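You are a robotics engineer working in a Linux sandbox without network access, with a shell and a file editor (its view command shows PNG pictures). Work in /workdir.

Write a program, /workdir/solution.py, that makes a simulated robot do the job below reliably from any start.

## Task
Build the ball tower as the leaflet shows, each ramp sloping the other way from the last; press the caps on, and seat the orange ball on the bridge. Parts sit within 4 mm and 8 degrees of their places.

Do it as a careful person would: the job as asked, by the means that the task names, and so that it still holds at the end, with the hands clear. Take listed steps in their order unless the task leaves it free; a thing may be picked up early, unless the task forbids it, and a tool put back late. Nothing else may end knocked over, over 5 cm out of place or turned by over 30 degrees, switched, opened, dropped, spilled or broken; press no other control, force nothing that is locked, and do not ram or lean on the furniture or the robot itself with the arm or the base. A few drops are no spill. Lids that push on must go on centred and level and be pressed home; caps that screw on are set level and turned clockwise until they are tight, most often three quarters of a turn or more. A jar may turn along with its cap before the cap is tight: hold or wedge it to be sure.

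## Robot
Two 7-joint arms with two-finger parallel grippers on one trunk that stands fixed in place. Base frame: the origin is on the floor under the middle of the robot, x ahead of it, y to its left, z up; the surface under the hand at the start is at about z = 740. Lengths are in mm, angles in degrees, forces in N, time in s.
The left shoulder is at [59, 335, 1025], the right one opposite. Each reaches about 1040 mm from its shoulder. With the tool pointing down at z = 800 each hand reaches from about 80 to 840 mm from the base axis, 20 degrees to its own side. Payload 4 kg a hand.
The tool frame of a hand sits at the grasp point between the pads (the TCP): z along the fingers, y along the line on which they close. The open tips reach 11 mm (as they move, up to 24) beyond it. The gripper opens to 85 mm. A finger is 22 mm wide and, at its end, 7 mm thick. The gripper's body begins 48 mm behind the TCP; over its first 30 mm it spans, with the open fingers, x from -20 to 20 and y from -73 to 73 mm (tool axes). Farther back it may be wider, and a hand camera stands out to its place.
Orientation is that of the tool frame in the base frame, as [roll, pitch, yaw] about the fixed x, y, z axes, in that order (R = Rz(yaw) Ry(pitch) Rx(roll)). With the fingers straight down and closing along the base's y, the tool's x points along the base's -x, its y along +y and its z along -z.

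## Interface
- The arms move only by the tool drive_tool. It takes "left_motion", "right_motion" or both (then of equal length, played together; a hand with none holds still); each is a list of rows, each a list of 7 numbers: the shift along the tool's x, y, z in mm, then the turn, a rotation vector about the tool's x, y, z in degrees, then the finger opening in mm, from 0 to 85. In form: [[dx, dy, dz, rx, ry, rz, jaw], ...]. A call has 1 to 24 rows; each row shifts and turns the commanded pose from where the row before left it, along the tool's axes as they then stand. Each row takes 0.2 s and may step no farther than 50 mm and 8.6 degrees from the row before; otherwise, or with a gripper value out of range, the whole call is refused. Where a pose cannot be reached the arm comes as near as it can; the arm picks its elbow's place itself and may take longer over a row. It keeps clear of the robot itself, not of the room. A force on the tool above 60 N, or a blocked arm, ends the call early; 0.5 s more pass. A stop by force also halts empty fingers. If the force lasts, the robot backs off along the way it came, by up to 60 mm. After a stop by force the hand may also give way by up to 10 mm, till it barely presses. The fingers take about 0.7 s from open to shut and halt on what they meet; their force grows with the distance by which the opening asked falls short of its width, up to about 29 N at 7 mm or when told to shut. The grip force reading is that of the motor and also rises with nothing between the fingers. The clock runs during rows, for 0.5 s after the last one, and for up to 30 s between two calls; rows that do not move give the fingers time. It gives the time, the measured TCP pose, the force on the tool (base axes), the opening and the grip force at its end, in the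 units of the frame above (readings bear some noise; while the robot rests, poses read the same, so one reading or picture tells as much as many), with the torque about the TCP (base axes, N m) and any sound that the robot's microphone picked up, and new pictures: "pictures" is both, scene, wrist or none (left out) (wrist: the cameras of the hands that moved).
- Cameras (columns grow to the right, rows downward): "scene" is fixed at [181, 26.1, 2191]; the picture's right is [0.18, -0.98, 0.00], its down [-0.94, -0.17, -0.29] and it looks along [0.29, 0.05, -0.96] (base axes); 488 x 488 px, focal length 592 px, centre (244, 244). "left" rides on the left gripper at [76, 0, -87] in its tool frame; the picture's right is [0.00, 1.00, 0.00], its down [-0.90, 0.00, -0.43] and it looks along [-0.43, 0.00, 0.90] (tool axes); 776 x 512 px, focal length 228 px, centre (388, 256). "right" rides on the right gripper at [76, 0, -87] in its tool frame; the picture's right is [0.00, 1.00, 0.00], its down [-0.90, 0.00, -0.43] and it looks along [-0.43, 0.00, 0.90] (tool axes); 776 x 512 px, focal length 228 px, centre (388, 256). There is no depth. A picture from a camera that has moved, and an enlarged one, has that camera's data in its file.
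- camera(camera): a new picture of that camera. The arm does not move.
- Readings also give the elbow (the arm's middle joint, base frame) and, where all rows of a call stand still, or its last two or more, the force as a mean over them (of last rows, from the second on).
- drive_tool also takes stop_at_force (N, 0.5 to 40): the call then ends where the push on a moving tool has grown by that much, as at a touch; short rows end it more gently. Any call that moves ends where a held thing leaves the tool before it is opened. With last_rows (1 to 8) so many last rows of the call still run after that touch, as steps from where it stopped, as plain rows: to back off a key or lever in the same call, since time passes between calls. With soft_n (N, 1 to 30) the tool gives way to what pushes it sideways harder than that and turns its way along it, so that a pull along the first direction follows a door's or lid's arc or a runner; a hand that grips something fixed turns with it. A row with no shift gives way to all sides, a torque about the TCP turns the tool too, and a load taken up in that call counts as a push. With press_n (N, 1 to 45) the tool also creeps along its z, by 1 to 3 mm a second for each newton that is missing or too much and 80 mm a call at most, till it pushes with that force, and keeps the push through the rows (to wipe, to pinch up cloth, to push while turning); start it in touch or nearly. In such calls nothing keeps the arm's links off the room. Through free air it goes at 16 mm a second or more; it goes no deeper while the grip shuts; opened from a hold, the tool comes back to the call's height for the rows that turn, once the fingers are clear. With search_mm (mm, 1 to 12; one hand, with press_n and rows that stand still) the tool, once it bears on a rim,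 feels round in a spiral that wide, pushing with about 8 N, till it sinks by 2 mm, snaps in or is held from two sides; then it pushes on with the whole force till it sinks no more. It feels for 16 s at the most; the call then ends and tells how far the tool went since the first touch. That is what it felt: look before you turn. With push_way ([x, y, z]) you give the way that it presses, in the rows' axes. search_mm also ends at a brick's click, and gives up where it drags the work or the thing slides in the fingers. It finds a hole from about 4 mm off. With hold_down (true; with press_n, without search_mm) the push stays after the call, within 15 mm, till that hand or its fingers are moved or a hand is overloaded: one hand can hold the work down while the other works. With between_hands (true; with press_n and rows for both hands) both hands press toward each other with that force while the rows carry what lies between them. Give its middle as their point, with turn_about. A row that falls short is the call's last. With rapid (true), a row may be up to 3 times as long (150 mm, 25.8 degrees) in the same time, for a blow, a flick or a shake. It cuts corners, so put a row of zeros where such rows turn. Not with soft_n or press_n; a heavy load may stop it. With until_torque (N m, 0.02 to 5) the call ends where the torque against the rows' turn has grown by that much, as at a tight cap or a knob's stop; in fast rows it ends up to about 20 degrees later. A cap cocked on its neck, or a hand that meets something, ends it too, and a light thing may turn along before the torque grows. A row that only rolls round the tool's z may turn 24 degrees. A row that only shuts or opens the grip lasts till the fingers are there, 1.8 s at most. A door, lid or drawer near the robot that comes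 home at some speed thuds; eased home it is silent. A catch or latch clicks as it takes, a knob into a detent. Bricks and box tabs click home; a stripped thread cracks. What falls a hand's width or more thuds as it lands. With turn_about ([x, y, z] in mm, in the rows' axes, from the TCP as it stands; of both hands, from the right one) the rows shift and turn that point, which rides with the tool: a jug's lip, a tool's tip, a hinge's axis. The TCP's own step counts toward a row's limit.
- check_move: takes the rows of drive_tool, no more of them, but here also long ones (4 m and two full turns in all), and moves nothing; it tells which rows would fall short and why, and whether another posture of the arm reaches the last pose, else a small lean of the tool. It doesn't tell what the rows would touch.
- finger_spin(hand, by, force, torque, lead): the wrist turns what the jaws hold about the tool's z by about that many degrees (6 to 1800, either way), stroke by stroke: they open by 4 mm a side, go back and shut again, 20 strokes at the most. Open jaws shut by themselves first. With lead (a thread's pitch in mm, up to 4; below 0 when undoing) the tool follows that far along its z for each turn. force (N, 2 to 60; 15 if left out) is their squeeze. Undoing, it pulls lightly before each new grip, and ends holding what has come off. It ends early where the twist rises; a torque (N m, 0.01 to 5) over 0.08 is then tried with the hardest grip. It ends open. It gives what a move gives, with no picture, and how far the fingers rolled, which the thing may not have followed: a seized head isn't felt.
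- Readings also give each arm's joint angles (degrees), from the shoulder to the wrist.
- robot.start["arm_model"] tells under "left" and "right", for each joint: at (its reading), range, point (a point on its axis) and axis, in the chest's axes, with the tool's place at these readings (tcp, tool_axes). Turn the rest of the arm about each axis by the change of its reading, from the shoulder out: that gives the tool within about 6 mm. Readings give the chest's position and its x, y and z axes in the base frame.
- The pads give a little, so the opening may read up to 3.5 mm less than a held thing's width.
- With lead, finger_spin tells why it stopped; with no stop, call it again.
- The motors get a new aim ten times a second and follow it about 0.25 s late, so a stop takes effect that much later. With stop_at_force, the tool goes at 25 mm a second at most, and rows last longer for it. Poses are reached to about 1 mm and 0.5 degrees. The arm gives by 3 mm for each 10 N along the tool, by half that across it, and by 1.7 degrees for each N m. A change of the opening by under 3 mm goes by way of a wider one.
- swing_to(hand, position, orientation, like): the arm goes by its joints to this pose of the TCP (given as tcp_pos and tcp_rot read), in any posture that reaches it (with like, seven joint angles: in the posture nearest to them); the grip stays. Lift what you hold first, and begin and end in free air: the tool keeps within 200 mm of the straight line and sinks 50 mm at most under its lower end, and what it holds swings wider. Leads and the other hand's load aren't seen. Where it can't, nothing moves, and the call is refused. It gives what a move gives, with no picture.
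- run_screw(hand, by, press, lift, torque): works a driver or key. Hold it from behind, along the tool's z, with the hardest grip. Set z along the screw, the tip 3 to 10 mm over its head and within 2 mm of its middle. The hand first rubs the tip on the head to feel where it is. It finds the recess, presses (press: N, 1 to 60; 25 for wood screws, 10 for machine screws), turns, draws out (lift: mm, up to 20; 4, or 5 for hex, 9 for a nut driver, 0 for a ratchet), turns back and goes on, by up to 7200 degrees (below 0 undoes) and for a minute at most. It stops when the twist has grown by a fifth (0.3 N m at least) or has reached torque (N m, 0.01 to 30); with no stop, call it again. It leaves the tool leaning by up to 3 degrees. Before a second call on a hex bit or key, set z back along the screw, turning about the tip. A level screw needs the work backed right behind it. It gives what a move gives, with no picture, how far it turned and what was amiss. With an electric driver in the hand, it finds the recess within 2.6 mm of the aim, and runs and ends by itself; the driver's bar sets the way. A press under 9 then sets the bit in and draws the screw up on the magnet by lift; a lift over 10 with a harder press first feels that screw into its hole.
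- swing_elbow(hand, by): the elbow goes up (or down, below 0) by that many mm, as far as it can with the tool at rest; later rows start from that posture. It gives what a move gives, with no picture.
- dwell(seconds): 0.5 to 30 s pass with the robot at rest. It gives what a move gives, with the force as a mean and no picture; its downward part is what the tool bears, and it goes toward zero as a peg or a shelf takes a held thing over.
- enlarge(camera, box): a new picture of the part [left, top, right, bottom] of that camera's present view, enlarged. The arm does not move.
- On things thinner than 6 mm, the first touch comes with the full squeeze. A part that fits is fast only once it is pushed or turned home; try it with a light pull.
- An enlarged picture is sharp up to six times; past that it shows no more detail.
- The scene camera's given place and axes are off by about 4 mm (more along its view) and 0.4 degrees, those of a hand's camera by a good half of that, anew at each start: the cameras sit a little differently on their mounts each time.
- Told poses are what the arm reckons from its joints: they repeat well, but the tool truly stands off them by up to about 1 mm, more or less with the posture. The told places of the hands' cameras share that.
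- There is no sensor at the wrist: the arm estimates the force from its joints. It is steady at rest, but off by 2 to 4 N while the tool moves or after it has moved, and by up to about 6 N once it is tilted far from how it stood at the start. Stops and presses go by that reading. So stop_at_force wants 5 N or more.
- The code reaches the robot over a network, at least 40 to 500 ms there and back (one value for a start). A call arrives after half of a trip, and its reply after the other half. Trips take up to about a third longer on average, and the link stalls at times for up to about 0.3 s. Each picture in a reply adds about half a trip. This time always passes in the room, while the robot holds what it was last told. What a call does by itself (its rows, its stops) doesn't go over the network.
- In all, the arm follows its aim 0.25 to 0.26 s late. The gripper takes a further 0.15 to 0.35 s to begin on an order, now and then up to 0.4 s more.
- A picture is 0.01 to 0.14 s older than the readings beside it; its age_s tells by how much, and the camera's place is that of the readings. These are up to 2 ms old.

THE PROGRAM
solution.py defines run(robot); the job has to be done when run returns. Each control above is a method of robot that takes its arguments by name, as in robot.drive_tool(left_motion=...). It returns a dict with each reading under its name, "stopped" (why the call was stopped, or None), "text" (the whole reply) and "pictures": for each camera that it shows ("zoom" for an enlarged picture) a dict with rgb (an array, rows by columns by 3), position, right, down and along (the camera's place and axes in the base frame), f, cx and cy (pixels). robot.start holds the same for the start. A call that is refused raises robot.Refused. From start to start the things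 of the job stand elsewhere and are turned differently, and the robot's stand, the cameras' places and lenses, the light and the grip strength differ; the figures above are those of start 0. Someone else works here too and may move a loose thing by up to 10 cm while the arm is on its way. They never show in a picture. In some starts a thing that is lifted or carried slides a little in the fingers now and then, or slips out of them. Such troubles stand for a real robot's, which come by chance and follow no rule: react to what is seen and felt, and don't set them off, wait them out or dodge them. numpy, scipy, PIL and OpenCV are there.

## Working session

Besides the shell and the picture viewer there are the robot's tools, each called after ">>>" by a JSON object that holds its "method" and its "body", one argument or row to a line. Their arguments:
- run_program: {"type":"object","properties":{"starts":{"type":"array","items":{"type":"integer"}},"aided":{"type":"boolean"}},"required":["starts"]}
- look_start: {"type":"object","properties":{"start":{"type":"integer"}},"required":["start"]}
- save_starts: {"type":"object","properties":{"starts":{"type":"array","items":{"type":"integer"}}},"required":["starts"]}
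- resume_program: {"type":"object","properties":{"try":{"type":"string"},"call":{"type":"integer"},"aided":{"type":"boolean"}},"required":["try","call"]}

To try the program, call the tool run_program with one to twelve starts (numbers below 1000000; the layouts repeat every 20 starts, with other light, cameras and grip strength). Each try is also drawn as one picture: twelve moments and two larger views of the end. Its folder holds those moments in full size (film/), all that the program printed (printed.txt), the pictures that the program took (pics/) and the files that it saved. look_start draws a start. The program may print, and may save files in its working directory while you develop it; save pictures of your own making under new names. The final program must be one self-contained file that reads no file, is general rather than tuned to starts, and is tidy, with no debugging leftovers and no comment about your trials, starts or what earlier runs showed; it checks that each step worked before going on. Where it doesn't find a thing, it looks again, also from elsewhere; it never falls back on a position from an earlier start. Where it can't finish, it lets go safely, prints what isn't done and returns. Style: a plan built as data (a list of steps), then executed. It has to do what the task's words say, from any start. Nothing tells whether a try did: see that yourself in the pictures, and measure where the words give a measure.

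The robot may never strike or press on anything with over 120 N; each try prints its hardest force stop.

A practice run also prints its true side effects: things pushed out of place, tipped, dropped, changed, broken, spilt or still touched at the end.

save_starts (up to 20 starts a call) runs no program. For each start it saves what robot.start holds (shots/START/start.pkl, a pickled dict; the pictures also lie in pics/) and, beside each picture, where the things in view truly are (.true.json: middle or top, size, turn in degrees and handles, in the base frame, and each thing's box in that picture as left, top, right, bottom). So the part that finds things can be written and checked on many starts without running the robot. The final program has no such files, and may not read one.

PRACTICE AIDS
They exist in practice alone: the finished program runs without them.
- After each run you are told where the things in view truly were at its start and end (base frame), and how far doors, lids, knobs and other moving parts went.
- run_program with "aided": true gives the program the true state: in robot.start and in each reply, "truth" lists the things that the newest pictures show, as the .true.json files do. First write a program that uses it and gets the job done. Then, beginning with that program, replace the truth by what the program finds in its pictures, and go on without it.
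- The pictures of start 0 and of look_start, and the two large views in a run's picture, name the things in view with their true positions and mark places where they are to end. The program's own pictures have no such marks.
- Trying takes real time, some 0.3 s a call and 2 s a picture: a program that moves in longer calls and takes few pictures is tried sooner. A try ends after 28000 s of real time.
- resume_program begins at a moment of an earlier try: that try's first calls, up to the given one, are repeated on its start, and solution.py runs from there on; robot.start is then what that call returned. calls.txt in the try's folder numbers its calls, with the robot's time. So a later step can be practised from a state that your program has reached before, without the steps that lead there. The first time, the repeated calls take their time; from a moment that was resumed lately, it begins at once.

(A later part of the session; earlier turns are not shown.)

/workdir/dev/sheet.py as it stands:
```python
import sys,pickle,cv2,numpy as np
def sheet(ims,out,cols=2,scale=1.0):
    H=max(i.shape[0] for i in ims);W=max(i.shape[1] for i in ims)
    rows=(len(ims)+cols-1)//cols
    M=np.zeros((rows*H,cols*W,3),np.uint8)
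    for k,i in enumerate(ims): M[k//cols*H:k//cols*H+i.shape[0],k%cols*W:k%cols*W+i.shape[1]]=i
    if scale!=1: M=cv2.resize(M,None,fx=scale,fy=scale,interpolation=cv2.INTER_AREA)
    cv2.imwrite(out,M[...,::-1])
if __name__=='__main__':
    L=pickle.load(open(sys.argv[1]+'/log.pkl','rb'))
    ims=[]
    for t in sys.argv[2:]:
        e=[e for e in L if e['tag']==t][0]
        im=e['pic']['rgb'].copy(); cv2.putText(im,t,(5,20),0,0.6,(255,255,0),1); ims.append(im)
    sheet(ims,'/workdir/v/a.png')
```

```bash
cd /workdir && cat src/85_site.py src/90_build.py
```

```text
# ---------------------------------------------------------------- the site

VIEW_LINES = (580, 580, 470, 660, 380, 530)  # the x from which the table is looked over, after each setback


class Site:
    """What lies where, and how the arms get about in it and look at it."""

    def __init__(self, robot):
        self.arms = [Arm(robot, hand) for hand in HANDS]
        self.room = Room(*find_table(*(arm.first_picture for arm in self.arms)))
        self.calibrated = False
        self.base = None
        self.loose = []
        self.done = []

    def standing(self, steps):
        return [Part(step.kind, self.base.pose @ step.seat) for step in steps]

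    def things(self, but=None):
        return [part for part in self.standing(self.done) + self.loose if part is not but]

    def to_do(self):
        return [step for step in PLAN if step not in self.done]

    def missing(self, kind):
        return KIT[kind] - sum(part.kind is kind for part in self.things())

    def other(self, arm):
        return self.arms[arm is self.arms[0]]

    def home(self, arm):
        return aimed((465, min(self.room.left - 125, 510) if arm.side > 0 else -510, 1110), 0)

    def is_home(self, arm):
        return norm(step_of(inverse(arm.aim) @ self.home(arm))) < 5

    def obstacles(self, arm, parts):
        """What an arm has to keep clear of while the other one is at home."""
        other = self.other(arm)
        return self.room.obstacles(parts, np.vstack(arm_balls(self.home(other), other.elbow_up(self.home(other)))))

    def travel(self, arm, goal, load=None):
        """Takes a hand to a pose by a clear way."""
        other = self.other(arm)
        obstacles = self.room.obstacles(self.things(), np.vstack(arm_balls(other.tool, other.links(other.joints))))
        for room in (18, 8, 2):
            found = route(arm, arm.aim, arm.joints, goal, obstacles, arm.width if load else arm.jaw, load, room)
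            if found:
                return arm.move(found[0])
        raise Trouble(f"the {arm.hand} arm finds no clear way")

    def park(self, arm):
        if not self.is_home(arm):
            self.travel(arm, self.home(arm))
            arm.unwind()
            arm.raise_elbow()

    def pictures_from(self, arm, poses, box=WHOLE_VIEW, points=None):
        """Pictures from those of the poses that the arm can get to, each raised until the hand has room."""
        self.park(self.other(arm))
        arm.jaw, pictures = 85.0, []
        obstacles = self.obstacles(arm, self.things())
        for tool in poses:
            heights = (pulled_in(arm, raised(tool, z)) for z in np.arange(0, 1160 - tool[2, 3], 30))
            roomy = (at for at in heights if arm.elbow_up(at) is not None
                     and obstacles.gaps(*robot_balls(at, arm.elbow_up(at), arm.jaw)).min() > 18)
            try:
                self.travel(arm, next(roomy))
            except (Trouble, StopIteration):
                trace('skip view', tool[:3, 3])
                continue
            arm.raise_elbow()
            pictures.append(arm.look(box if points is None else arm.box_around(points, 20)))
        return pictures

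    def overview(self, arm, x):
        poses = [aimed((x, self.room.middle + arm.side * y, 1100), -90 * arm.side) for y in (426, 246, 56)]
        return self.pictures_from(arm, poses, WIDE_VIEW)

    def close_ups(self, place, radius):
        """Enlarged pictures of a place from three sides."""
        arm = min(self.arms, key=lambda arm: norm(place - arm.shoulder))
        heading = np.degrees(np.arctan2(*(place - arm.shoulder)[1::-1]))
        above = np.r_[place[:2], min(place[2] + 130 + radius, 1120)]
        poses = [aimed(above, heading + yaw) for yaw in (-90, 0, 90)]
        return self.pictures_from(arm, poses, points=place + circle(radius + 10, 8))

    def calibrate(self, arm):
        heading = np.degrees(np.arctan2(*(self.base.middle - arm.shoulder)[1::-1]))
        poses = [aimed(self.base.middle + 115 * UP, heading + arm.side * yaw, tilt) @ shift(-30)
                 for yaw, tilt in ((-110, 0), (-40, 20), (40, 20), (110, 0))]
        pictures = self.pictures_from(arm, poses)
        if len(pictures) < 2:
            raise Trouble(f"the {arm.hand} camera does not get to see the base")
        arm.mount, self.base.pose, error = calibrated(pictures, self.base)
        trace('calib', arm.hand, len(pictures), step_of(inverse(MOUNT) @ arm.mount), self.base.pose[:3, 3], yaw_of(self.base.pose), error)

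    def find_one(self, pictures, kind, known):
        found = find(pictures, self.room.ground, kind, 1, known, 0.4)
        if not found:
            raise Trouble(f"the {kind.name} is not to be seen")
        return found[0]

    def get_to_know(self, x):
        """Finds the leaflet and the base, calibrates the cameras on the base and then finds the parts."""
        views = {arm: self.overview(arm, x) for arm in self.arms}
        pictures = sum(views.values(), [])
        self.room.leaflet = self.find_one(pictures, LEAFLET, [])
        self.base = self.find_one(pictures, BASE, [self.room.leaflet])
        self.done = PLAN[:1]
        for arm in self.arms[::-1]:
            self.calibrate(arm)
            for picture in views[arm]:
                picture.camera = picture.tool @ arm.mount
        self.room.leaflet = refit(pictures, self.room.leaflet, 8)[0]
        self.calibrated = True
        self.take_stock(pictures)

    def take_stock(self, pictures):
        """Finds the loose parts: first those that stand on the table, then, from close by, any others."""
        self.loose = []
        for kind in KIT:
            if self.missing(kind):
                known = self.things() + [self.room.leaflet]
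                self.loose += find(pictures, self.room.ground, kind, self.missing(kind), known, 0.68)
        for kind in KIT:
            if self.missing(kind) and kind is not RING:
                self.track_down(pictures, kind)
        trace('stock', len(self.loose), len(self.done))

    def track_down(self, pictures, kind):
        places = hints(pictures, self.room.ground, kind, self.things() + [self.room.leaflet])
        for place, yaw in places[:self.missing(kind) + 2]:
            close_ups = self.close_ups(place, kind.radius)
            part, score = recognise(close_ups, kind, place, yaw, self.things())
            for picture in close_ups:
                trace('  recognise', kind.name, part.middle, round(part.heading), round(lean_of(part.pose)), '%.2f' % score, picture=picture, parts=[part])
            trace('  dump', dump=(close_ups, self, kind.name, place, yaw))
            if score > 0.65 and not any(other.kind is kind and norm(other.middle - part.middle) < 12 for other in self.things()):
                self.loose.append(part)
                if not self.missing(kind):
                    return

    def is_in_place(self, pictures, step, least):
        part, = self.standing([step])
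        others = self.standing(done for done in self.done if done is not step)
        (seen,), score = fit(pictures, [part], (4, 4, 2, 1, 1, 2 * (not step.kind.round)), others)
        trace('audit', step.number, step.kind.name, '%.2f' % score, step_of(inverse(part.pose) @ seen.pose))
        return score > least and norm(seen.skin - part.skin).max() < 4.5

    def audit(self, pictures):
        """Finds the base anew, and takes the steps whose parts are no longer in place as not done."""
        tower = self.standing(self.done)
        (seen,), score = fit(pictures, tower[:1], (6, 6, 0, 0, 0, 2), tower[1:])
        trace('audit base', seen.pose[:3, 3] - self.base.pose[:3, 3], '%.2f' % score)
        if score < 0.5:
            self.base = self.find_one(pictures, BASE, [self.room.leaflet])
        elif norm(seen.skin - self.base.skin).max() > 2:
            self.base = seen
        for step in self.done[:0:-1]:
            if not any(step in above.on for above in self.done) and not self.is_in_place(pictures, step, 0.7):
                part, = self.standing([step])
                close_ups = self.close_ups(part.middle, part.kind.radius)
                if close_ups and not self.is_in_place(close_ups, step, 0.6):
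                    self.done.remove(step)

    def look_again(self, x):
        for arm in self.arms:
            self.park(arm)
        pictures = sum((self.overview(arm, x) for arm in self.arms), [])
        trace('dump', dump=(pictures, self))
        self.audit(pictures)
        self.take_stock(pictures)
        for picture in pictures:
            trace('view', picture=picture, parts=self.things())

    def free_spots(self, kind):
        """Places on the table with room all round a part, those between the arms first."""
        crowd, tower = self.room.obstacles(self.things()), self.room.obstacles(self.standing(PLAN[3:]))
        places = corners(np.arange(310, 700, 35), np.arange(self.room.right + 100, self.room.left - 100, 35), [TABLE])
        for place in sorted(places, key=lambda place: norm(place[:2] - (430, self.room.middle / 2))):
            for yaw in (0,) if kind.round else (90, -90, 0, 180):
                points = apply(upright(*place, yaw), kind.skin)
                balls = np.c_[points, np.full(len(points), 15)]
                if (points[:, 0].min() > 240 and crowd.gaps(balls)[1:].min() > 25
                        and tower.gaps(balls + (0, 0, 0, 60))[1:].min() > 20):
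                    yield upright(*place, yaw)


# ---------------------------------------------------------------- building

class Builder(Site):
    """Carries out the steps, checks each, and puts right what goes wrong."""

    sure = 0.75  # the share of a part's edges that a close look has to show

    def choose(self, parts, seat, things, hover=30):
        """The easiest way among some things to bring one of the parts to a seat, or None."""
        options = [move for arm in self.arms for move in moves(arm, parts, seat, self.obstacles(arm, things))]
        options.sort(key=lambda move: move.cost)
        return next((move for move in options[:6] + options[6:60:5] if self.is_feasible(move, things, hover)), None)

    def is_feasible(self, move, things, hover):
        arm, kind = move.arm, move.part.kind
        start, end = move.part.pose @ move.grasp, move.goal @ move.grasp
        there = route(arm, arm.aim, arm.joints, overlook(start), self.obstacles(arm, things), move.opening)
        lifted = there and arm.postures(there[1], [raised(start, LIFT), start, raised(start, LIFT)])
        across = lifted and route(arm, raised(start, LIFT), lifted[-1][0], seat_view(arm, end, kind, hover),
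                                  self.obstacles(arm, [thing for thing in things if thing is not move.part]),
                                  move.width, Part(kind, inverse(move.grasp)))
        return bool(across and arm.postures(across[1], [raised(end, 15), end, raised(end, LIFT), overlook(end)]))

    def effort(self, part):
        """The cost of taking a part from where it stands for the last step that needs its kind."""
        last = [step for step in PLAN if step.kind is part.kind][-1]
        move = self.choose([part], self.base.pose @ last.seat, self.standing(PLAN[:PLAN.index(last)]) + [part])
        return move.cost if move else np.inf

    # ------------------------------------------------------------ moving one part

    def pick(self, move):
        """Looks closely at the part, takes it and lifts it; gives the part as it sits in the tool's frame."""
        arm, part = move.arm, move.part
        self.park(self.other(arm))
        arm.jaw = float(move.opening)
        self.travel(arm, overlook(part.pose @ move.grasp))
        picture = arm.look(arm.box_around(part.skin, 25))
        seen, score = refit([picture], part, 8 if not part.fallen else 4, self.things(but=part))
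        trace('pick', part.kind.name, seen.pose[:3, 3] - part.pose[:3, 3], 'match %.2f' % score, picture=picture, parts=[seen])
        if score < self.sure:
            raise Trouble(f"the {part.kind.name} is not where it was")
        part.pose = seen.pose
        tool = part.pose @ move.grasp
        arm.go(raised(tool, LIFT))
        if arm.feel(tool, force=9) and arm.tool[2, 3] > tool[2, 3] + 2:
            raise Trouble(f"the fingers met something on the way down to the {part.kind.name}")
        arm.grip(0)
        trace('width', arm.width)
        if not -4.5 < arm.width - move.width < 3:
            raise Trouble(f"the fingers missed the {part.kind.name}")
        self.loose.remove(part)
        lag = step_of(inverse(arm.tool) @ tool) * (1, 0, 1, 0, 1, 0)  # the jaws centre the part in the other ways
        held = Part(part.kind, nudge(lag) @ inverse(move.grasp))
        arm.go(raised(tool, LIFT))
        return held

    def measure_held(self, picture, held):
        """The part in the fingers where a picture shows it: as it was taken, or slid down and tipped."""
        part = Part(held.kind, picture.tool @ held.pose)
        frame = upright(*apply(picture.tool, (0, 0, 15)), bearing_of(picture.tool)[0])
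        tip = 4.0 * (held.kind is not BALL)
        (kept,), score = fit([picture], [part], (0.5, 1.2, 2.5, 0.4, tip / 4, 0.5), (), frame)
        for drop in np.arange(6, held.kind.height - 8, 9):
            if score < 0.9:
                slid = [Part(part.kind, raised(part.pose, -drop))]
                slid, _ = fit([picture], slid, (1, 1.2, 6, 0.4, 4 * tip, 0.5), (), frame)
                (slid,), slid_score = fit([picture], slid, (0.4, 0.7, 2, 0.4, tip / 2, 0.5), (), frame)
                if slid_score > max(score + 0.08, self.sure):
                    kept, score = slid, slid_score
        trace('held', step_of(inverse(frame) @ kept.pose @ inverse(part.pose) @ frame), '%.2f' % score, dump=(picture, held))
        if score < self.sure - 0.25:
            raise Trouble(f"the {held.kind.name} does not sit well in the fingers")
        return kept

    def measure_seat(self, picture, step, goal, in_hand):
        """The goal, moved along with the parts that it rests on to where a picture shows them."""
        supports = self.standing(step.on)
        others = self.standing(done for done in self.done if done not in step.on) + [in_hand]
        for reach in (5, 15):
            seen, score = fit([picture], supports, (reach, reach, 1, 0, 0, reach / 4), others, upright(*goal[:3, 3]))
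            trace('seat', (seen[0].pose @ inverse(supports[0].pose) @ goal - goal)[:3, 3], '%.2f' % score, picture=picture, parts=[in_hand] + seen)
            if score > self.sure - 0.1:
                return seen[0].pose @ inverse(supports[0].pose) @ goal
        raise Trouble(f"the seat of the {step.kind.name} is not where it was")

    def set_down(self, arm, held, goal, step):
        """Measures the part in the fingers and its seat, and lowers it until it sits; gives its pose there."""
        for _ in range(4):
            self.travel(arm, seat_view(arm, goal @ inverse(held.pose), held.kind, step.hover), held)
            if not arm.is_holding:
                raise Trouble(f"the {held.kind.name} has left the fingers")
            picture = arm.look(arm.box_around(np.vstack([apply(arm.tool, held.skin), apply(goal, held.kind.skin)]), 30))
            in_hand = self.measure_held(picture, held)
            held.pose = inverse(picture.tool) @ in_hand.pose
            found = self.measure_seat(picture, step, goal, in_hand) if step.on else goal
            lean = (found - goal)[:2, 3]
            entry = shift(*found[:3, :3] @ step.swerve) @ found @ inverse(held.pose)
            tool = shift(*-lean * step.plumb / max(norm(lean), 1.5)) @ found @ inverse(held.pose)
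            stopped = arm.feel(raised(entry, step.hover), raised(entry, 6), raised(tool, 5), raised(tool, -1.5), force=14)
            trace('down', stopped, step_of(inverse(tool) @ arm.tool), arm.force, arm.width)
            if not arm.is_holding:
                raise Trouble(f"the {held.kind.name} has left the fingers")
            if arm.tool[2, 3] - tool[2, 3] < 3 + step.press:
                return found
            arm.go(raised(entry, arm.aim[2, 3] - entry[2, 3] + 25))
        raise Trouble(f"the {held.kind.name} does not go onto its seat")

    def press_home(self, arm, move, seat, snaps):
        """Presses a cap till it snaps: by its sides first, and else with the shut fingers on its top."""
        tool = arm.aim
        for force in (15, 20, 25):
            if arm.snaps == snaps:
                arm.press(force)
                trace('press', force, step_of(inverse(tool) @ arm.tool), arm.force, arm.snaps)
        arm.go(raised(tool, min(arm.aim[2, 3] - tool[2, 3] + 2, 1)))
        if arm.snaps == snaps:
            arm.grip(move.release)
            on_top = upright(*apply(seat, CAP.height * UP), bearing_of(tool)[0]) @ pinch(0, 0, -bearing_of(tool)[1])
            arm.go(raised(tool, 35))
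            arm.grip(0)
            arm.feel(raised(on_top, 12), on_top, force=8)
            arm.press(28)
            arm.go(raised(on_top, 12))
            trace('pressed on top', arm.snaps)

    def let_go(self, arm, release):
        tool = arm.aim
        arm.grip(release)
        arm.go(tool @ shift(z=-25), overlook(tool))

    def check(self, arm, part, reach):
        """The part that was just set down as a close look shows it, if it is within some reach of its place."""
        picture = arm.look(arm.box_around(part.skin, 25))
        frame = upright(*part.middle, part.heading)
        (seen,), score = fit([picture], [part], (reach, reach, reach, 2, 2, reach), self.things(), frame)
        off = norm(seen.skin - part.skin).max() if not part.kind.round else norm(seen.middle - part.middle)
        trace('placed', step_of(inverse(frame) @ seen.pose @ inverse(part.pose) @ frame), 'off %.1f' % off, '%.2f' % score, picture=picture, parts=[seen])
        if score < self.sure - 0.1 or off > reach:
            raise Trouble(f"the {part.kind.name} does not sit where it should")
        return seen

    def bring(self, move, step):
        """Carries a part to a step's seat; if it cannot be set there, it goes back over where it was."""
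        arm = move.arm
        trace('STEP', step.number, step.kind.name, arm.hand, move.part.pose[:2, 3], 'cost %.1f' % move.cost, bearing_of(move.part.pose @ move.grasp), bearing_of(move.goal @ move.grasp), move.opening, move.release)
        held, snaps = self.pick(move), arm.snaps
        try:
            seat = self.set_down(arm, held, move.goal, step)
        except Trouble:
            arm.grip(0)
            if arm.is_holding:
                arm.go(raised(arm.aim, 20))
                sagging = Part(held.kind, inverse(arm.aim) @ raised(arm.aim @ held.pose, -20))
                self.travel(arm, raised(move.part.pose @ move.grasp, LIFT + 20), sagging)
            raise
        if step.press:
            self.press_home(arm, move, seat, snaps)
        self.let_go(arm, move.release)
        return Part(held.kind, seat)

    # ------------------------------------------------------------ making room

    def shift_to(self, move):
        placed = self.bring(move, Step(0, move.part.kind, None))
        if placed.fallen and not placed.kind.round:
            self.look_again(VIEW_LINES[0])
        else:
            rotation = turn("z", placed.heading) @ turn("y", 90 * placed.fallen)
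            placed = resting(placed.kind, rotation, placed.middle)
            self.loose.append(Part(placed.kind, shift(*(self.check(move.arm, placed, 8).middle - placed.middle)[:2]) @ placed.pose))

    def better_lies(self, part, spot):
        """Poses at a spot that bring a part nearer to its use: upright, or else easier to set upright."""
        if not part.fallen or part.kind.round and lean_of(part.pose) < 115:
            yield spot
        if part.fallen and not part.kind.round:
            roll = np.degrees(np.arctan2(part.pose[2, 1], part.pose[2, 2]))
            yield resting(part.kind, spot @ turn("x", roll - np.copysign(55, roll)), spot[:3, 3]).pose

    def rearrange(self, part, limit=np.inf):
        """Moves a part to a handy place on the table, setting it upright; tells whether there was a way."""
        spots = list(itertools.islice(self.free_spots(part.kind), 0, 60, 5))
        for spot in spots:
            for seat in self.better_lies(part, spot):
                move = self.choose([part], seat, self.things())
                if move and self.effort(Part(part.kind, spot)) < limit:
                    self.shift_to(move)
                    return True
        for spot in spots if part.fallen and part.kind.round else ():
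            for heading in (180, 135, -135, 90, -90):
                laid = resting(part.kind, turn("z", heading) @ turn("y", 90), spot[:3, 3])
                if self.choose([laid], spot, self.things(but=part) + [laid]):
                    move = self.choose([part], laid.pose, self.things())
                    if move:
                        self.shift_to(move)
                        return True
        return False

    def clear_around_tower(self):
        """Moves the parts that the tower would put out of reach."""
        for part in list(self.loose):
            near = np.all(np.abs(apply(inverse(self.base.pose @ PEG_ROW), part.middle)[:2]) < (330, 230))
            if near and part.kind not in (RING, CATCH, RUNOUT, YELLOW) and not part.fallen:
                effort = self.effort(part)
                trace('effort', part.kind.name, part.middle, effort)
                if effort > 5:
                    self.rearrange(part, effort - 1.5)

    # ------------------------------------------------------------ the steps

    def carry_out(self, step):
        for _ in range(5):
            parts = [part for part in self.loose if part.kind is step.kind]
            if not parts:
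                raise Trouble(f"no {step.kind.name} is to be seen")
            standing = [part for part in parts if not part.fallen]
            move = standing and self.choose(standing, self.base.pose @ step.seat, self.things(), step.hover)
            if move:
                self.check(move.arm, self.bring(move, step), 4)
                self.done.append(step)
                return
            neighbours = [other for other in self.loose if other.kind not in (step.kind, RING)
                          and min(norm(other.skin[:, None] - part.skin).min() for part in parts) < 30]
            if not any(self.rearrange(part) for part in parts + neighbours):
                break
        raise Trouble(f"no {step.kind.name} is within reach")

    def free_hands(self):
        """Sets down what a hand still holds, opens the hand and lifts it."""
        for arm in self.arms:
            if not self.is_home(arm):
                if arm.is_holding:
                    arm.feel(raised(arm.aim, min(TABLE + 24 - arm.aim[2, 3], 0)), force=8)
                arm.grip(max(arm.jaw, arm.width + 10, 30))
                arm.go(pulled_in(arm, raised(arm.aim, np.clip(1100 - arm.aim[2, 3], 0, 40))))

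    def build(self, setbacks):
        """Works through the plan. After a setback it looks the table over and goes on from what it sees."""
        cleared, failures = False, 0
        for _ in range(3 * len(PLAN)):
            self.sure = 0.75 - 0.04 * failures
            try:
                if failures:
                    self.free_hands()
                if not self.calibrated:
                    self.get_to_know(VIEW_LINES[failures])
                elif failures:
                    self.look_again(VIEW_LINES[failures])
                if not cleared:
                    self.clear_around_tower()
                    cleared = True
                self.carry_out(self.to_do()[0])
                failures = 0
            except setbacks as setback:
                print(f"Setback: {setback}.")
                trace('TROUBLE', setback)
                failures += 1
            if failures == len(VIEW_LINES) or not self.to_do():
                return

    def withdraw(self, setbacks):
        if self.to_do():
            with suppress(*setbacks):
                self.free_hands()
        for arm in sorted(self.arms, key=self.is_home):
            with suppress(*setbacks):
                self.park(arm)


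def run(robot):
    builder, setbacks = Builder(robot), (Trouble, robot.Refused)
    builder.build(setbacks)
    builder.withdraw(setbacks)
    left = ", ".join(f"{step.kind.name} (step {step.number})" for step in builder.to_do())
    print(f"Not done: {left}." if left else "The tower stands, with its caps on and the ball on the bridge.")
```

```bash
cd /workdir && cat src/40_fit.py src/50_find.py
```

```text
# ---------------------------------------------------------------- pictures and edge fitting

WHOLE_VIEW, WIDE_VIEW = (172, 8, 604, 293), (150, 8, 626, 322)
DIRECTIONS = 12


class Picture:
    """One picture of a hand camera, with the gripper masked out.

    Its tint is the logarithm of red and of blue over green, less that of the table.
    """

    def __init__(self, data, mount, opening, table_tint=(0, 0)):
        axes = Rotation.from_matrix(np.transpose([data["right"], data["down"], data["along"]])).as_matrix()
        self.tool = pose(data["position"], axes) @ inverse(MOUNT)
        self.camera = self.tool @ mount
        self.focal, self.centre = data["f"], np.array([data["cx"], data["cy"]]) - 0.5
        self.rgb = np.asarray(data["rgb"])[..., :3]
        self.size = np.array(self.rgb.shape[1::-1])
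        self.logs = np.log(cv2.GaussianBlur(self.rgb.astype(np.float32), (0, 0), 0.8) + 8)
        self.tint = self.logs[..., [0, 2]] - self.logs[..., [1]] - np.float32(table_tint)
        fingers = self.silhouette([apply(self.tool, solid) for solid in finger_solids(opening)])
        self.clear = ~grown(fingers, self.focal / 130)

    def project(self, points):
        """The pixels of points, and the pixels per mm there (0 behind the camera)."""
        local = apply(inverse(self.camera), points)
        scale = self.focal / local[..., 2].clip(5)
        return self.centre + local[..., :2] * scale[..., None], scale * (local[..., 2] > 5)

    def on_level(self, pixels, z):
        """Where the rays through pixels meet a level plane."""
        slopes = (np.asarray(pixels, float) - self.centre) / self.focal
        rays = np.concatenate([slopes, np.ones_like(slopes[..., :1])], -1) @ self.camera[:3, :3].T
        return self.camera[:3, 3] + rays * (z - self.camera[2, 3]) / rays[..., 2:].clip(max=-0.05)

    def shows(self, points):
        pixels, scale = self.project(points)
        inside = (scale > 0) & np.all((pixels > 3) & (pixels < self.size - 4), axis=-1)
        column, row = np.moveaxis(np.rint(pixels).clip(0, self.size - 1).astype(int), -1, 0)
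        return inside & self.clear[row, column]

    def sample(self, image, grid):
        return cv2.remap(image, np.float32(self.project(grid)[0]), None, cv2.INTER_LINEAR)

    def silhouette(self, solids):
        mask = np.zeros(self.rgb.shape[:2], np.uint8)
        for solid in solids:
            cv2.fillConvexPoly(mask, cv2.convexHull(np.int32(self.project(solid)[0].clip(-3e4, 3e4))), 1)
        return mask > 0

    @cached_property
    def channels(self):
        """Brightness and colour, weighted so that a change of colour counts for more than a shadow."""
        brightness = self.logs.mean(2, keepdims=True)
        return np.dstack([brightness, 1.3 * (self.logs - brightness)])

    @cached_property
    def gradients(self):
        """The strength and the direction of the change at each pixel."""
        dx, dy = (cv2.Sobel(self.channels, cv2.CV_32F, *order, scale=1 / 8) for order in ((1, 0), (0, 1)))
        xx, yy, xy = ((a * b).sum(2) for a, b in ((dx, dx), (dy, dy), (dx, dy)))
        return np.sqrt((xx + yy + np.hypot(xx - yy, 2 * xy)) / 2), np.arctan2(2 * xy, xx - yy) / 2

    @cached_property
    def grain(self):
        return float(np.median(self.gradients[0][self.clear])) + 0.002

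    @cached_property
    def edge_distance(self):
        """For each direction, how far each pixel is from an edge that runs that way."""
        strength, angle = self.gradients
        rows, columns = np.indices(strength.shape, np.float32)
        ridge = strength > 2.5 * self.grain
        for sign in (-1, 1):
            ridge &= strength >= cv2.remap(strength, columns + sign * np.cos(angle), rows + sign * np.sin(angle),
                                           cv2.INTER_LINEAR)
        maps = []
        for direction in np.arange(DIRECTIONS) * np.pi / DIRECTIONS:
            edges = ridge & (np.abs(np.sin(angle - direction)) < 0.3)
            maps.append(cv2.distanceTransform(np.uint8(~edges), cv2.DIST_L2, 3).clip(max=60) * 4)
        return np.uint8(maps)


def grown(mask, pixels):
    return cv2.distanceTransform(np.uint8(~mask), cv2.DIST_L2, 3) <= pixels


class Outline:
    """The edges of some parts as one picture should show them."""

    def __init__(self, picture, parts, others):
        self.picture = picture
        eye = picture.camera[:3, 3]
        points, tangents = [], []
        for part in parts:
            along, way = part.kind.shape.edges(apply(inverse(part.pose), eye))
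            points.append(apply(part.pose, along))
            tangents.append(way @ part.pose[:3, :3].T)
        points, tangents = np.vstack(points), np.vstack(tangents)
        seen = picture.shows(points)
        for part in [*parts, *others]:
            rays = points - eye
            behind = seen & (norm(np.cross(rays, part.middle - eye)) < part.kind.radius * norm(rays))
            back = inverse(part.pose)
            seen[behind] = ~part.kind.shape.hides(apply(back, points[behind]), apply(back, eye))
        self.points = points[seen]
        self.pixels, self.scale = picture.project(self.points)
        along = picture.project(self.points + 0.1 * tangents[seen])[0] - self.pixels
        self.along = along / norm(along).clip(1e-9)[:, None]
        self.normals = self.along[:, ::-1] * (1, -1)
        self.directions = np.rint(np.arctan2(*self.normals.T[::-1]) * DIRECTIONS / np.pi).astype(int) % DIRECTIONS

    def rates(self, frame):
        """How the pixels move as the parts are shifted and turned along each axis of a frame."""
        back = inverse(frame)
        return np.stack([self.picture.project(apply(frame @ nudge(0.01 * unit) @ back, self.points))[0] - self.pixels
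                         for unit in np.eye(6)]) / 0.01

    def gaps(self, pixels):
        """How many pixels each point is from an edge of its own direction."""
        places = np.rint(pixels).clip(0, self.picture.size - 1).astype(int)
        return self.picture.edge_distance[self.directions, places[..., 1], places[..., 0]] / 4

    def offsets(self, reach):
        """How many pixels along its normal each point's edge lies, and how far that can be trusted."""
        steps = np.arange(-reach - 1, reach + 1.1, 0.5)
        lines = self.pixels[:, None] + steps[:, None] * self.normals[:, None]
        profiles = sum(cv2.remap(self.picture.channels, np.float32(lines + aside * self.along[:, None]), None,
                                 cv2.INTER_LINEAR, borderMode=cv2.BORDER_REPLICATE) for aside in range(-2, 3)) / 5
        strength = norm(profiles[:, 2:] - profiles[:, :-2])
        before, here, after = strength[:, :-2], strength[:, 1:-1], strength[:, 2:]
        trust = (here / self.picture.grain - 1.2).clip(0, 5) / 5 * ((here >= before) & (here > after))
        best = np.arange(len(here)), (trust * np.exp(-(steps[2:-2] / reach) ** 2)).argmax(1)
        bend = (before - 2 * here + after)[best].clip(max=-1e-9)
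        return steps[2:-2][best[1]] + (0.25 * (before - after)[best] / bend).clip(-0.5, 0.5), trust[best]


def outlines(pictures, parts, others):
    return [outline for outline in (Outline(picture, parts, others) for picture in pictures) if len(outline.points) > 9]


def match(pictures, parts, others=()):
    """The share of the parts' edges that the pictures show where they should be."""
    hits = [view.gaps(view.pixels) < (0.4 * view.scale).clip(1.5) for view in outlines(pictures, parts, others)]
    return sum(map(np.sum, hits)) / max(sum(map(len, hits)), 25)


def search(views, frame, spread):
    """The shift and turn, within a spread, that lays outlines best on their pictures' edges."""
    random = np.random.default_rng(0)
    rates = [view.rates(frame) for view in views]
    reach = max(np.sqrt(np.mean((rate * spread[:, None, None]) ** 2) * 12) for rate in rates)
    steps, scatter = random.uniform(-1, 1, (1500, 6)) * spread, spread / 6
    steps[0] = 0
    for tolerance in np.geomspace(max(reach / 5, 2.0), 1.5, 5):
        hits = [1 / (1 + (view.gaps(view.pixels + np.tensordot(steps, rate, 1)) / tolerance) ** 2)
                for view, rate in zip(views, rates)]
        scores = np.hstack(hits).mean(1) - 0.01 * norm(steps / spread.clip(1e-6)) ** 2
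        best = steps[np.argsort(-scores)[:20]]
        steps = np.vstack([best, np.repeat(best, 25, 0) + random.normal(size=(500, 6)) * scatter])
        scatter = scatter / 2
    return best[0]


def robust_step(rates, offsets, trust, spread, so_far):
    """A least-squares step that ignores stray edges and keeps to about the spread."""
    step = np.zeros(len(spread))
    for tolerance in (2.0, 1.4, 1.0, 0.8, 0.7, 0.7):
        weights = trust / (1 + ((offsets - rates @ step) / tolerance) ** 2) ** 2 / 1.5 ** 2
        stiffness = (2 / spread.clip(1e-3)) ** 2
        step = np.linalg.solve(rates.T * weights @ rates + np.diag(stiffness),
                               rates.T * weights @ offsets - stiffness * so_far)
    return step


def fit(pictures, parts, spread, others=(), frame=None):
    """Copies of the parts, moved as one to where the pictures show them, and how well they match.

    The spread tells how far they may be off along and about the axes of the frame.
    """
    frame = parts[0].pose if frame is None else frame
    spread, total = np.array(spread, float), np.zeros(6)

    def moved():
        return [Part(part.kind, frame @ nudge(total) @ inverse(frame) @ part.pose) for part in parts]

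    for reach in (None, 3, 2, 2):
        views = outlines(pictures, moved(), others)
        if not views:
            return moved(), 0.0
        if reach is None:
            total = search(views, frame, spread)
            continue
        rates = np.hstack([(view.rates(frame @ nudge(total)) * view.normals).sum(2) for view in views]).T
        offsets, trust = np.hstack([view.offsets(reach) for view in views])
        total = total + robust_step(rates, offsets, trust, spread, total)
    return moved(), match(pictures, moved(), others)


def calibrated(pictures, base):
    """The camera's true place on the hand, from pictures of the base taken from several sides."""
    spread = np.array([4, 4, 4, 0.5, 0.5, 0.5, 10, 10, 0.6, 0, 0, 3] + [0.4, 0.4, 0.2] * len(pictures))
    seen = [fit([picture], [base], (7, 7, 4, 0.3, 0.3, 1.5))[0] for picture in pictures]
    views = [Outline(picture, parts, ()) for picture, parts in zip(pictures, seen)]
    found = [view.offsets(2) for view in views]

    def misfit(guess):
        errors = []
        for view, parts, (offsets, trust), wobble in zip(views, seen, found, guess[12:].reshape(-1, 3)):
            view.picture.camera = shift(*wobble) @ view.picture.tool @ MOUNT @ nudge(guess[:6])
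            points = apply(base.pose @ nudge(guess[6:12]) @ inverse(parts[0].pose), view.points)
            moved = ((view.picture.project(points)[0] - view.pixels) * view.normals).sum(1)
            errors.append((moved - offsets) * np.sqrt(trust))
        return np.concatenate(errors + [2 * guess / spread.clip(1e-3)])

    result = least_squares(misfit, np.zeros(len(spread)), loss="soft_l1", x_scale=spread.clip(1e-3))
    return MOUNT @ nudge(result.x[:6]), base.pose @ nudge(result.x[6:12]), float(np.median(np.abs(result.fun)))


# ---------------------------------------------------------------- finding things on the table

TABLE = 740.0


def level_grid(xs, ys, z=TABLE):
    return corners(xs, ys, [z]).reshape(len(xs), len(ys), 3)


def table_tint(picture):
    """The colour of the table in a picture of the hand's start pose."""
    grid = level_grid(np.arange(330, 750, 8), np.arange(-350, 480, 8))
    tints = picture.sample(picture.tint, grid)[picture.shows(grid)]
    return np.median(tints[tints[:, 0] < np.percentile(tints[:, 0], 60)], axis=0)


def greyness(tint):
    """From 0 for the table and the wood on it to 1 for walls and paper."""
    return (np.minimum(tint[..., 0], tint[..., 1] + 0.1) / 0.1).clip(0, 1)


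def table_end(picture, grid):
    """The point at which the table ends along the second axis of a grid."""
    seen = picture.shows(grid)
    profile = ((picture.sample(greyness(picture.tint), grid) - 0.5) * seen).sum(0) / seen.sum(0).clip(1)
    return grid[0, np.argmin(np.cumsum(profile))]


def find_table(left_picture, right_picture):
    """The table's far x, right y and left y."""
    xs, ys = np.arange(260, 700, 8), np.arange(250, 1000, 4)
    left = table_end(left_picture, level_grid(xs, ys))[1]
    right = table_end(right_picture, level_grid(xs, -ys))[1]
    far = table_end(right_picture, level_grid(np.arange(700, 1200, 4), right + np.arange(30, 300, 8)).swapaxes(0, 1))[0]
    return far, right, left


CELL = 3.0
COLOURS = {
    "wood": lambda red, blue: (red > 0.13) & (blue < 0.2),
    "brown": lambda red, blue: (red > 0.25) & (red + blue > 0.08) & (blue < 0.0),
    "paper": lambda red, blue: red > 0.07,
    "blue": lambda red, blue: (red < 0.05) & (blue > 0.22),
    "purple": lambda red, blue: (red > 0.15) & (blue > 0.33),
    "red": lambda red, blue: (red > 0.5) & (red + 2 * blue > 0.45) & (blue < 0.3),
    "yellow": lambda red, blue: (blue < -0.3) & (blue < -1.5 * red),
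    "orange": lambda red, blue: (red > 0.52) & (blue < -0.4),
}


def coloured(picture, colour):
    return COLOURS[colour](picture.tint[..., 0], picture.tint[..., 1])


def solids_of(parts):
    return [apply(part.pose, solid) for part in parts for solid in part.kind.shape.solids]


def plan_view(pictures, grid, colour, known):
    """For each cell of a level grid, the share of the pictures that show a colour there."""
    votes = seen = 0
    for picture in pictures:
        unexplained = np.float32(~grown(picture.silhouette(solids_of(known)), 2))
        weight = picture.shows(grid) * picture.sample(unexplained, grid)
        votes, seen = votes + weight * picture.sample(np.float32(coloured(picture, colour)), grid), seen + weight
    return votes / np.maximum(seen, 1)


@cache
def stencil(kind, yaw):
    """A filter that answers to a part's footprint and against the ground right around it."""
    part, half = Part(kind, turn("z", yaw)), int(kind.radius / CELL) + 6
    inside = np.zeros((2 * half + 1,) * 2, np.uint8)
    for solid in solids_of([part]):
        cells = (solid - part.middle)[:, 1::-1] / CELL + half
        cv2.fillConvexPoly(inside, cv2.convexHull(np.int32(np.rint(cells))), 1)
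    around = grown(inside > 0, 4) & (inside == 0)
    return np.float32(inside / inside.sum() - 0.7 * around / around.sum())


def guesses(view, grid, kind, count):
    """How like a kind of part a plan view looks, where, and at which turn, for the best few places."""
    best, yaws = np.full(view.shape, -1, np.float32), np.zeros(view.shape)
    for yaw in [0] if kind.round else range(-30, 31, 3) if kind is LEAFLET else range(0, 360, 3):
        score = cv2.filter2D(view, -1, stencil(kind, yaw), borderType=cv2.BORDER_REPLICATE)
        yaws[score > best] = yaw
        best = np.maximum(best, score)
    peaks = np.argwhere((best == ndimage.maximum_filter(best, 9)) & (best > 0.15))
    return [(best[cell], grid[cell], yaws[cell]) for cell in sorted(map(tuple, peaks), key=lambda cell: -best[cell])[:count]]


def refit(pictures, part, reach, others=()):
    """The part where the pictures show it, within some reach of where it is thought, and how well it matches."""
    twist = min(np.degrees(reach / part.kind.radius), 15)
    if lean_of(part.pose) < 0.5 and abs(part.pose[2, 3] - TABLE) < 2.5:
        spread = (reach, reach, 1, 0, 0, 0 if part.kind.round else twist)
    elif part.kind.round:
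        spread = (reach, reach, reach, 0, twist * (part.kind is not BALL), twist * part.fallen)
    else:
        spread = (reach, reach, reach, min(2 * reach, 20), twist, twist)
    (found,), score = fit(pictures, [part], spread, others, upright(*part.middle, part.heading))
    return found, score


def best_fit(pictures, parts, reach, others):
    return max((refit(pictures, part, reach, others) for part in parts), key=lambda result: result[1])


def overlap(a, b):
    """Whether two parts would share the same room."""
    def depth(one, other):
        points = np.vstack([other.skin, other.middle])
        return -Obstacles([(one.pose, box) for box in one.kind.bulk]).gaps(np.c_[points, np.zeros(len(points))]).min()

    return max(depth(a, b), depth(b, a)) > 4


def resting(kind, rotation, place, level=TABLE):
    """A part that is turned so, with its middle over a place and its lowest point on a level."""
    part = Part(kind, rotation)
    return Part(kind, shift(*place[:2] - part.middle[:2], level - apply(rotation, kind.shape.vertices)[:, 2].min()) @ rotation)


def find(pictures, ground, kind, count, known, least):
    """Up to so many parts of a kind that stand upright on the table among the known ones, surest first."""
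    grid = ground + UP * (0 if kind is LEAFLET else kind.middle[2])
    found, chosen = [], []
    for likeness, place, yaw in guesses(plan_view(pictures, grid, kind.colour, known), grid, kind, count + 3):
        if sum(rank > 0.9 + 0.5 * likeness for rank, _ in found) >= count:
            break
        part, score = best_fit(pictures, [resting(kind, turn("z", yaw + twin), place) for twin in kind.twins], 7, known)
        trace('  find', kind.name, part.pose[:2, 3], round(yaw_of(part.pose)), 'like %.2f match %.2f' % (likeness, score))
        if score > least:
            found.append((score + 0.5 * likeness, part))
    for _, part in sorted(found, key=lambda entry: -entry[0]):
        if len(chosen) < count and not any(overlap(part, other) for other in chosen + known):
            chosen.append(part)
    return chosen


def hints(pictures, ground, kind, known):
    """Places and turns at which a part of a kind may have come to lie, on the table or on the tower, best first."""
    base = next(part for part in known if part.kind is BASE)
    if kind.round:
        near = norm(ground - base.middle) < 160
        over_base = ground[near.any(1)][:, near.any(0)]
        top = max(part.skin[:, 2].max() for part in known if part.kind is not LEAFLET)
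        alike = [part for part in known if part.kind in (kind, LEAFLET, RING)]
        searches = [(ground + 11 * UP, kind.colour, alike)]
        searches += [(over_base + z * UP, kind.colour, alike) for z in np.arange(31, top - TABLE + 15, 10)]
    else:
        searches = [(ground + 15 * UP, "wood", known)]
        searches += [(ground + z * UP, "brown", [part for part in known if part is not base]) for z in (35, 70, 110)]
    found = [guess for grid, colour, hidden in searches
             for guess in guesses(plan_view(pictures, grid, colour, hidden), grid, kind, 3)]
    chosen = []
    for likeness, place, yaw in sorted(found, key=lambda guess: -guess[0]):
        if likeness > 0.25 and all(norm((place - other)[:2]) > 25 for other, _ in chosen):
            trace('  hint', kind.name, place, yaw, '%.2f' % likeness)
            chosen.append((place, yaw))
    return chosen


def recognise(pictures, kind, place, yaw, known):
    """A part near a place that may lie any way round, and how well it matches."""
    if kind is BALL:
        turns = [pose()]
    elif kind.round:
        turns = [pose(), turn("y", 180)] + [turn("z", way) @ turn("y", lean) for lean in (90, 130) for way in range(0, 360, 30)]
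    else:
        slope = np.degrees(10 / kind.radius)
        turns = [turn("z", yaw + twin) @ turn("y", pitch) @ turn("x", roll)
                 for twin in kind.twins for pitch in (-slope, 1, slope) for roll in (0, 90, -90, 180)]
    parts = [Part(kind, shift(*place - apply(rotation, kind.middle)) @ rotation) for rotation in turns]
    rough = sorted((refit(pictures, part, 12, known) for part in parts), key=lambda result: -result[1])
    return best_fit(pictures, [part for part, _ in rough[:5]], 5, known)
```

```bash
cd /workdir && cat dev/trace.py dev/lib.py dev/ed.py dev/tt.sh; ls dev runs | head -150
```

```text
import pickle, time as _time, traceback
np.set_printoptions(precision=1, suppress=True, linewidth=200)
_LOG, _T0, _N = [], _time.time(), [0, 0]
_OUT = open('trace.txt', 'w')
def _plain(x):
    if isinstance(x, Picture): return dict(rgb=x.rgb, tool=x.tool, camera=x.camera, focal=x.focal, centre=x.centre, clear=x.clear, tint0=(x.logs[0, 0, [0, 2]] - x.logs[0, 0, 1] - x.tint[0, 0]))
    if isinstance(x, Part): return (x.kind.name, x.pose)
    if isinstance(x, Step): return PLAN.index(x) if x in PLAN else (x.kind.name, x.seat)
    if isinstance(x, Site): return dict(room=(x.room.far, x.room.right, x.room.left), leaflet=_plain(x.room.leaflet), base=_plain(x.base), loose=_plain(x.loose), done=_plain(x.done), arms=[(a.aim, a.joints, a.mount) for a in x.arms])
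    if isinstance(x, (list, tuple)): return [_plain(y) for y in x]
    return x
def trace(*words, picture=None, parts=(), dump=None):
    tag = ''
    if dump is not None: pickle.dump(_plain(dump), open('d%03d.pkl' % _N[1], 'wb'))
    if picture is not None:
        _N[0] += 1; tag = '[p%d]' % _N[0]
        im = picture.rgb.copy()
        for part in parts:
            o = Outline(picture, [part], [p for p in parts if p is not part]); g = o.gaps(o.pixels) * 1.5 / (0.4 * o.scale).clip(1.5)
            for p, d in zip(o.pixels, g): cv2.circle(im, tuple(int(round(x * 16)) for x in p), 14, (0, 255, 255) if d < 1.5 else (255, 0, 0), -1, cv2.LINE_AA, 4)
        cv2.imwrite('p%03d.jpg' % _N[0], im[..., ::-1])
    print('%4d c%d' % (_time.time() - _T0, _N[1]), *words, tag, file=_OUT, flush=True)
class _Spy:
    def __init__(self, robot): self.robot, self.start, self.Refused = robot, robot.start, robot.Refused
    def __getattr__(self, name):
        def call(**k):
            _N[1] += 1
            r = getattr(self.robot, name)(**k)
            if r.get('stopped') or 'heard' in r['text'] or 'out of reach' in r['text']: trace('  !', name, (r.get('stopped') or '')[:75], r.get('heard'), r['text'][r['text'].find('out of reach'):][:200].replace('\n', ' '))
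            _LOG.append((_N[1], r.get('truth') or [], {k: v for k, v in r.items() if 'tcp' in k or 'width' in k or 'joint' in k or k == 'time'}))
            return r
        return call
_run = run
def run(robot):
    try: _run(_Spy(robot))
    except Exception: print(traceback.format_exc()[-150:]); trace(traceback.format_exc())
    pickle.dump(_LOG, open('truth.pkl', 'wb'))
import sys,pickle,glob,time
sys.path.insert(0,'/workdir/dev')
from sheet import sheet
for f in sorted(glob.glob('/workdir/src/*.py')): exec(compile(open(f).read(),f,'exec'))
trace=lambda *a,**k: print(*a) if globals().get('DEBUG') else None
np.set_printoptions(precision=2,suppress=True,linewidth=200)
def draw(pic,parts,others=(),mask=True):
    im=pic.rgb.copy()
    if mask:
        e=cv2.morphologyEx(np.uint8(pic.clear),cv2.MORPH_GRADIENT,np.ones((2,2)))>0; im[e]=(255,0,255)
    if parts:
        o=Outline(pic,parts,others); g=o.gaps(o.pixels)
        for p,d in zip(o.pixels,g): cv2.circle(im,tuple(int(round(x*16)) for x in p),14,(0,255,255) if d<1.5 else (255,0,0),-1,cv2.LINE_AA,4)
    return im
def label(im,t): cv2.putText(im,t,(5,20),0,0.6,(255,255,0),1,cv2.LINE_AA); return im
def load(run): return pickle.load(open(glob.glob(f'/workdir/runs/{run}*/log.pkl')[0],'rb'))
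def survey_pics(run): return [Picture(e['pic'],MOUNT,85,e['tint']) for e in load(run)]

import json,re
KINDS={k.name:k for k in [*KIT,BASE,LEAFLET]}
def pic_at(d,c,mount,opening):
    calls=[int(l.split()[0]) for l in open(d+'/calls.txt') if 'enlarge' in l]
    f=sorted(glob.glob(d+'/pics/*_zoom.png'),key=lambda f:int(f.split('/')[-1].split('_')[0]))[calls.index(c)]
    j=json.load(open(f[:-3]+'json')); j['rgb']=cv2.imread(f)[...,::-1]
    return Picture(j,mount,opening)
def picks(run):
    for d in sorted(glob.glob(f'/workdir/runs/{run}*')):
        M={}
        for l in open(d+'/trace.txt'):
            m=re.search(r'calib (\w+) \d \[(.*?)\]',l)
            if m: M[m[1]]=MOUNT@nudge(np.array(m[2].split(),float))
            m=re.search(r'STEP \d+ (.*) (left|right) \[(.*?)\]',l)
            if m: kind,hand,xy=KINDS[m[1]],m[2],np.array(m[3].split(),float)
            m=re.search(r' c(\d+) pick .*\[(.*?)\] match',l)
            if m: yield d,kind,Part(kind,upright(*(xy+np.array(m[2].split(),float)[:2]),TABLE)),(int(m[1]),M[hand],39)
def unplain_pic(d):
    R=d['camera'][:3,:3]; T=d['tool']@MOUNT
    p=Picture(dict(rgb=d['rgb'],position=T[:3,3],right=T[:3,0],down=T[:3,1],along=T[:3,2],f=d['focal'],cx=d['centre'][0]+.5,cy=d['centre'][1]+.5),MOUNT,85,d['tint0'])
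    p.camera=d['camera']; p.clear=d['clear']; return p
def unplain_site(d,k=0):
    class R: start=pickle.load(open(f'/workdir/shots/{k%20}/start.pkl','rb'))
    B=Builder(R); B.room=Room(*d['room']); P=lambda x: Part(KINDS[x[0]],x[1])
    B.room.leaflet=P(d['leaflet']); B.base=P(d['base']); B.loose=[P(x) for x in d['loose']]; B.done=[PLAN[i] for i in d['done']]
    for a,(aim,j,m) in zip(B.arms,d['arms']): a.aim=aim; a.tool=aim; a.joints=j; a.mount=m
    return B
def sub(f,a,b):
    import glob
    f=glob.glob(f'/workdir/src/{f}*')[0]
    s=open(f).read(); assert s.count(a)==1,(f,a,s.count(a)); open(f,'w').write(s.replace(a,b))
def block(f,a,z,b):
    """replace from a up to (not including) z; z=None: to the end"""
    import glob
    f=glob.glob(f'/workdir/src/{f}*')[0]
    s=open(f).read(); assert s.count(a)==1,(f,a,s.count(a)); i=s.index(a); j=len(s) if z is None else s.index(z,i+1)
    open(f,'w').write(s[:i]+b+s[j:])
# usage: tt.sh RUN_START before after [pattern]
grep -v "find \|view \|dump\|width" runs/$1*/trace.txt | grep -B$2 -A$3 "${4:-TROUBLE}" | cut -c6-135
dev:
collect.py
e1.py
e2.py
e3.py
e4.py
e5.py
ed.py
g1.py
g2.py
geo.py
lean.py
lib.py
ps.py
rect.py
sheet.py
t1.py
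t10.py
t11.py
t12.py
t13.py
t14.py
t15.py
t16.py
t17.py
t18.py
t19.py
t2.py
t20.py
t3.py
t4.py
t5.py
t6.py
t7.py
t8.py
t9.py
tr.py
trace.py
tt.sh
xlib.py
zs.py

runs:
002_start0
003_start0
004_start0
005_start0
006_start0
007_start0
008_start20
008_start23
011_start143
011_start158
012_start140
012_start141
012_start142
012_start143
012_start144
012_start145
012_start146
012_start147
012_start148
012_start149
013_start140
014_start140
014_start141
014_start142
014_start147
014_start148
014_start149
015_start142
015_start148
015_start150
015_start151
015_start152
015_start153
016_start143
016_start144
016_start145
016_start146
016_start151
016_start152
016_start154
016_start155
016_start156
016_start157
016_start158
016_start159
017_start159
018_start144
018_start145
018_start155
018_start156
018_start159
018_start160
018_start161
018_start167
```

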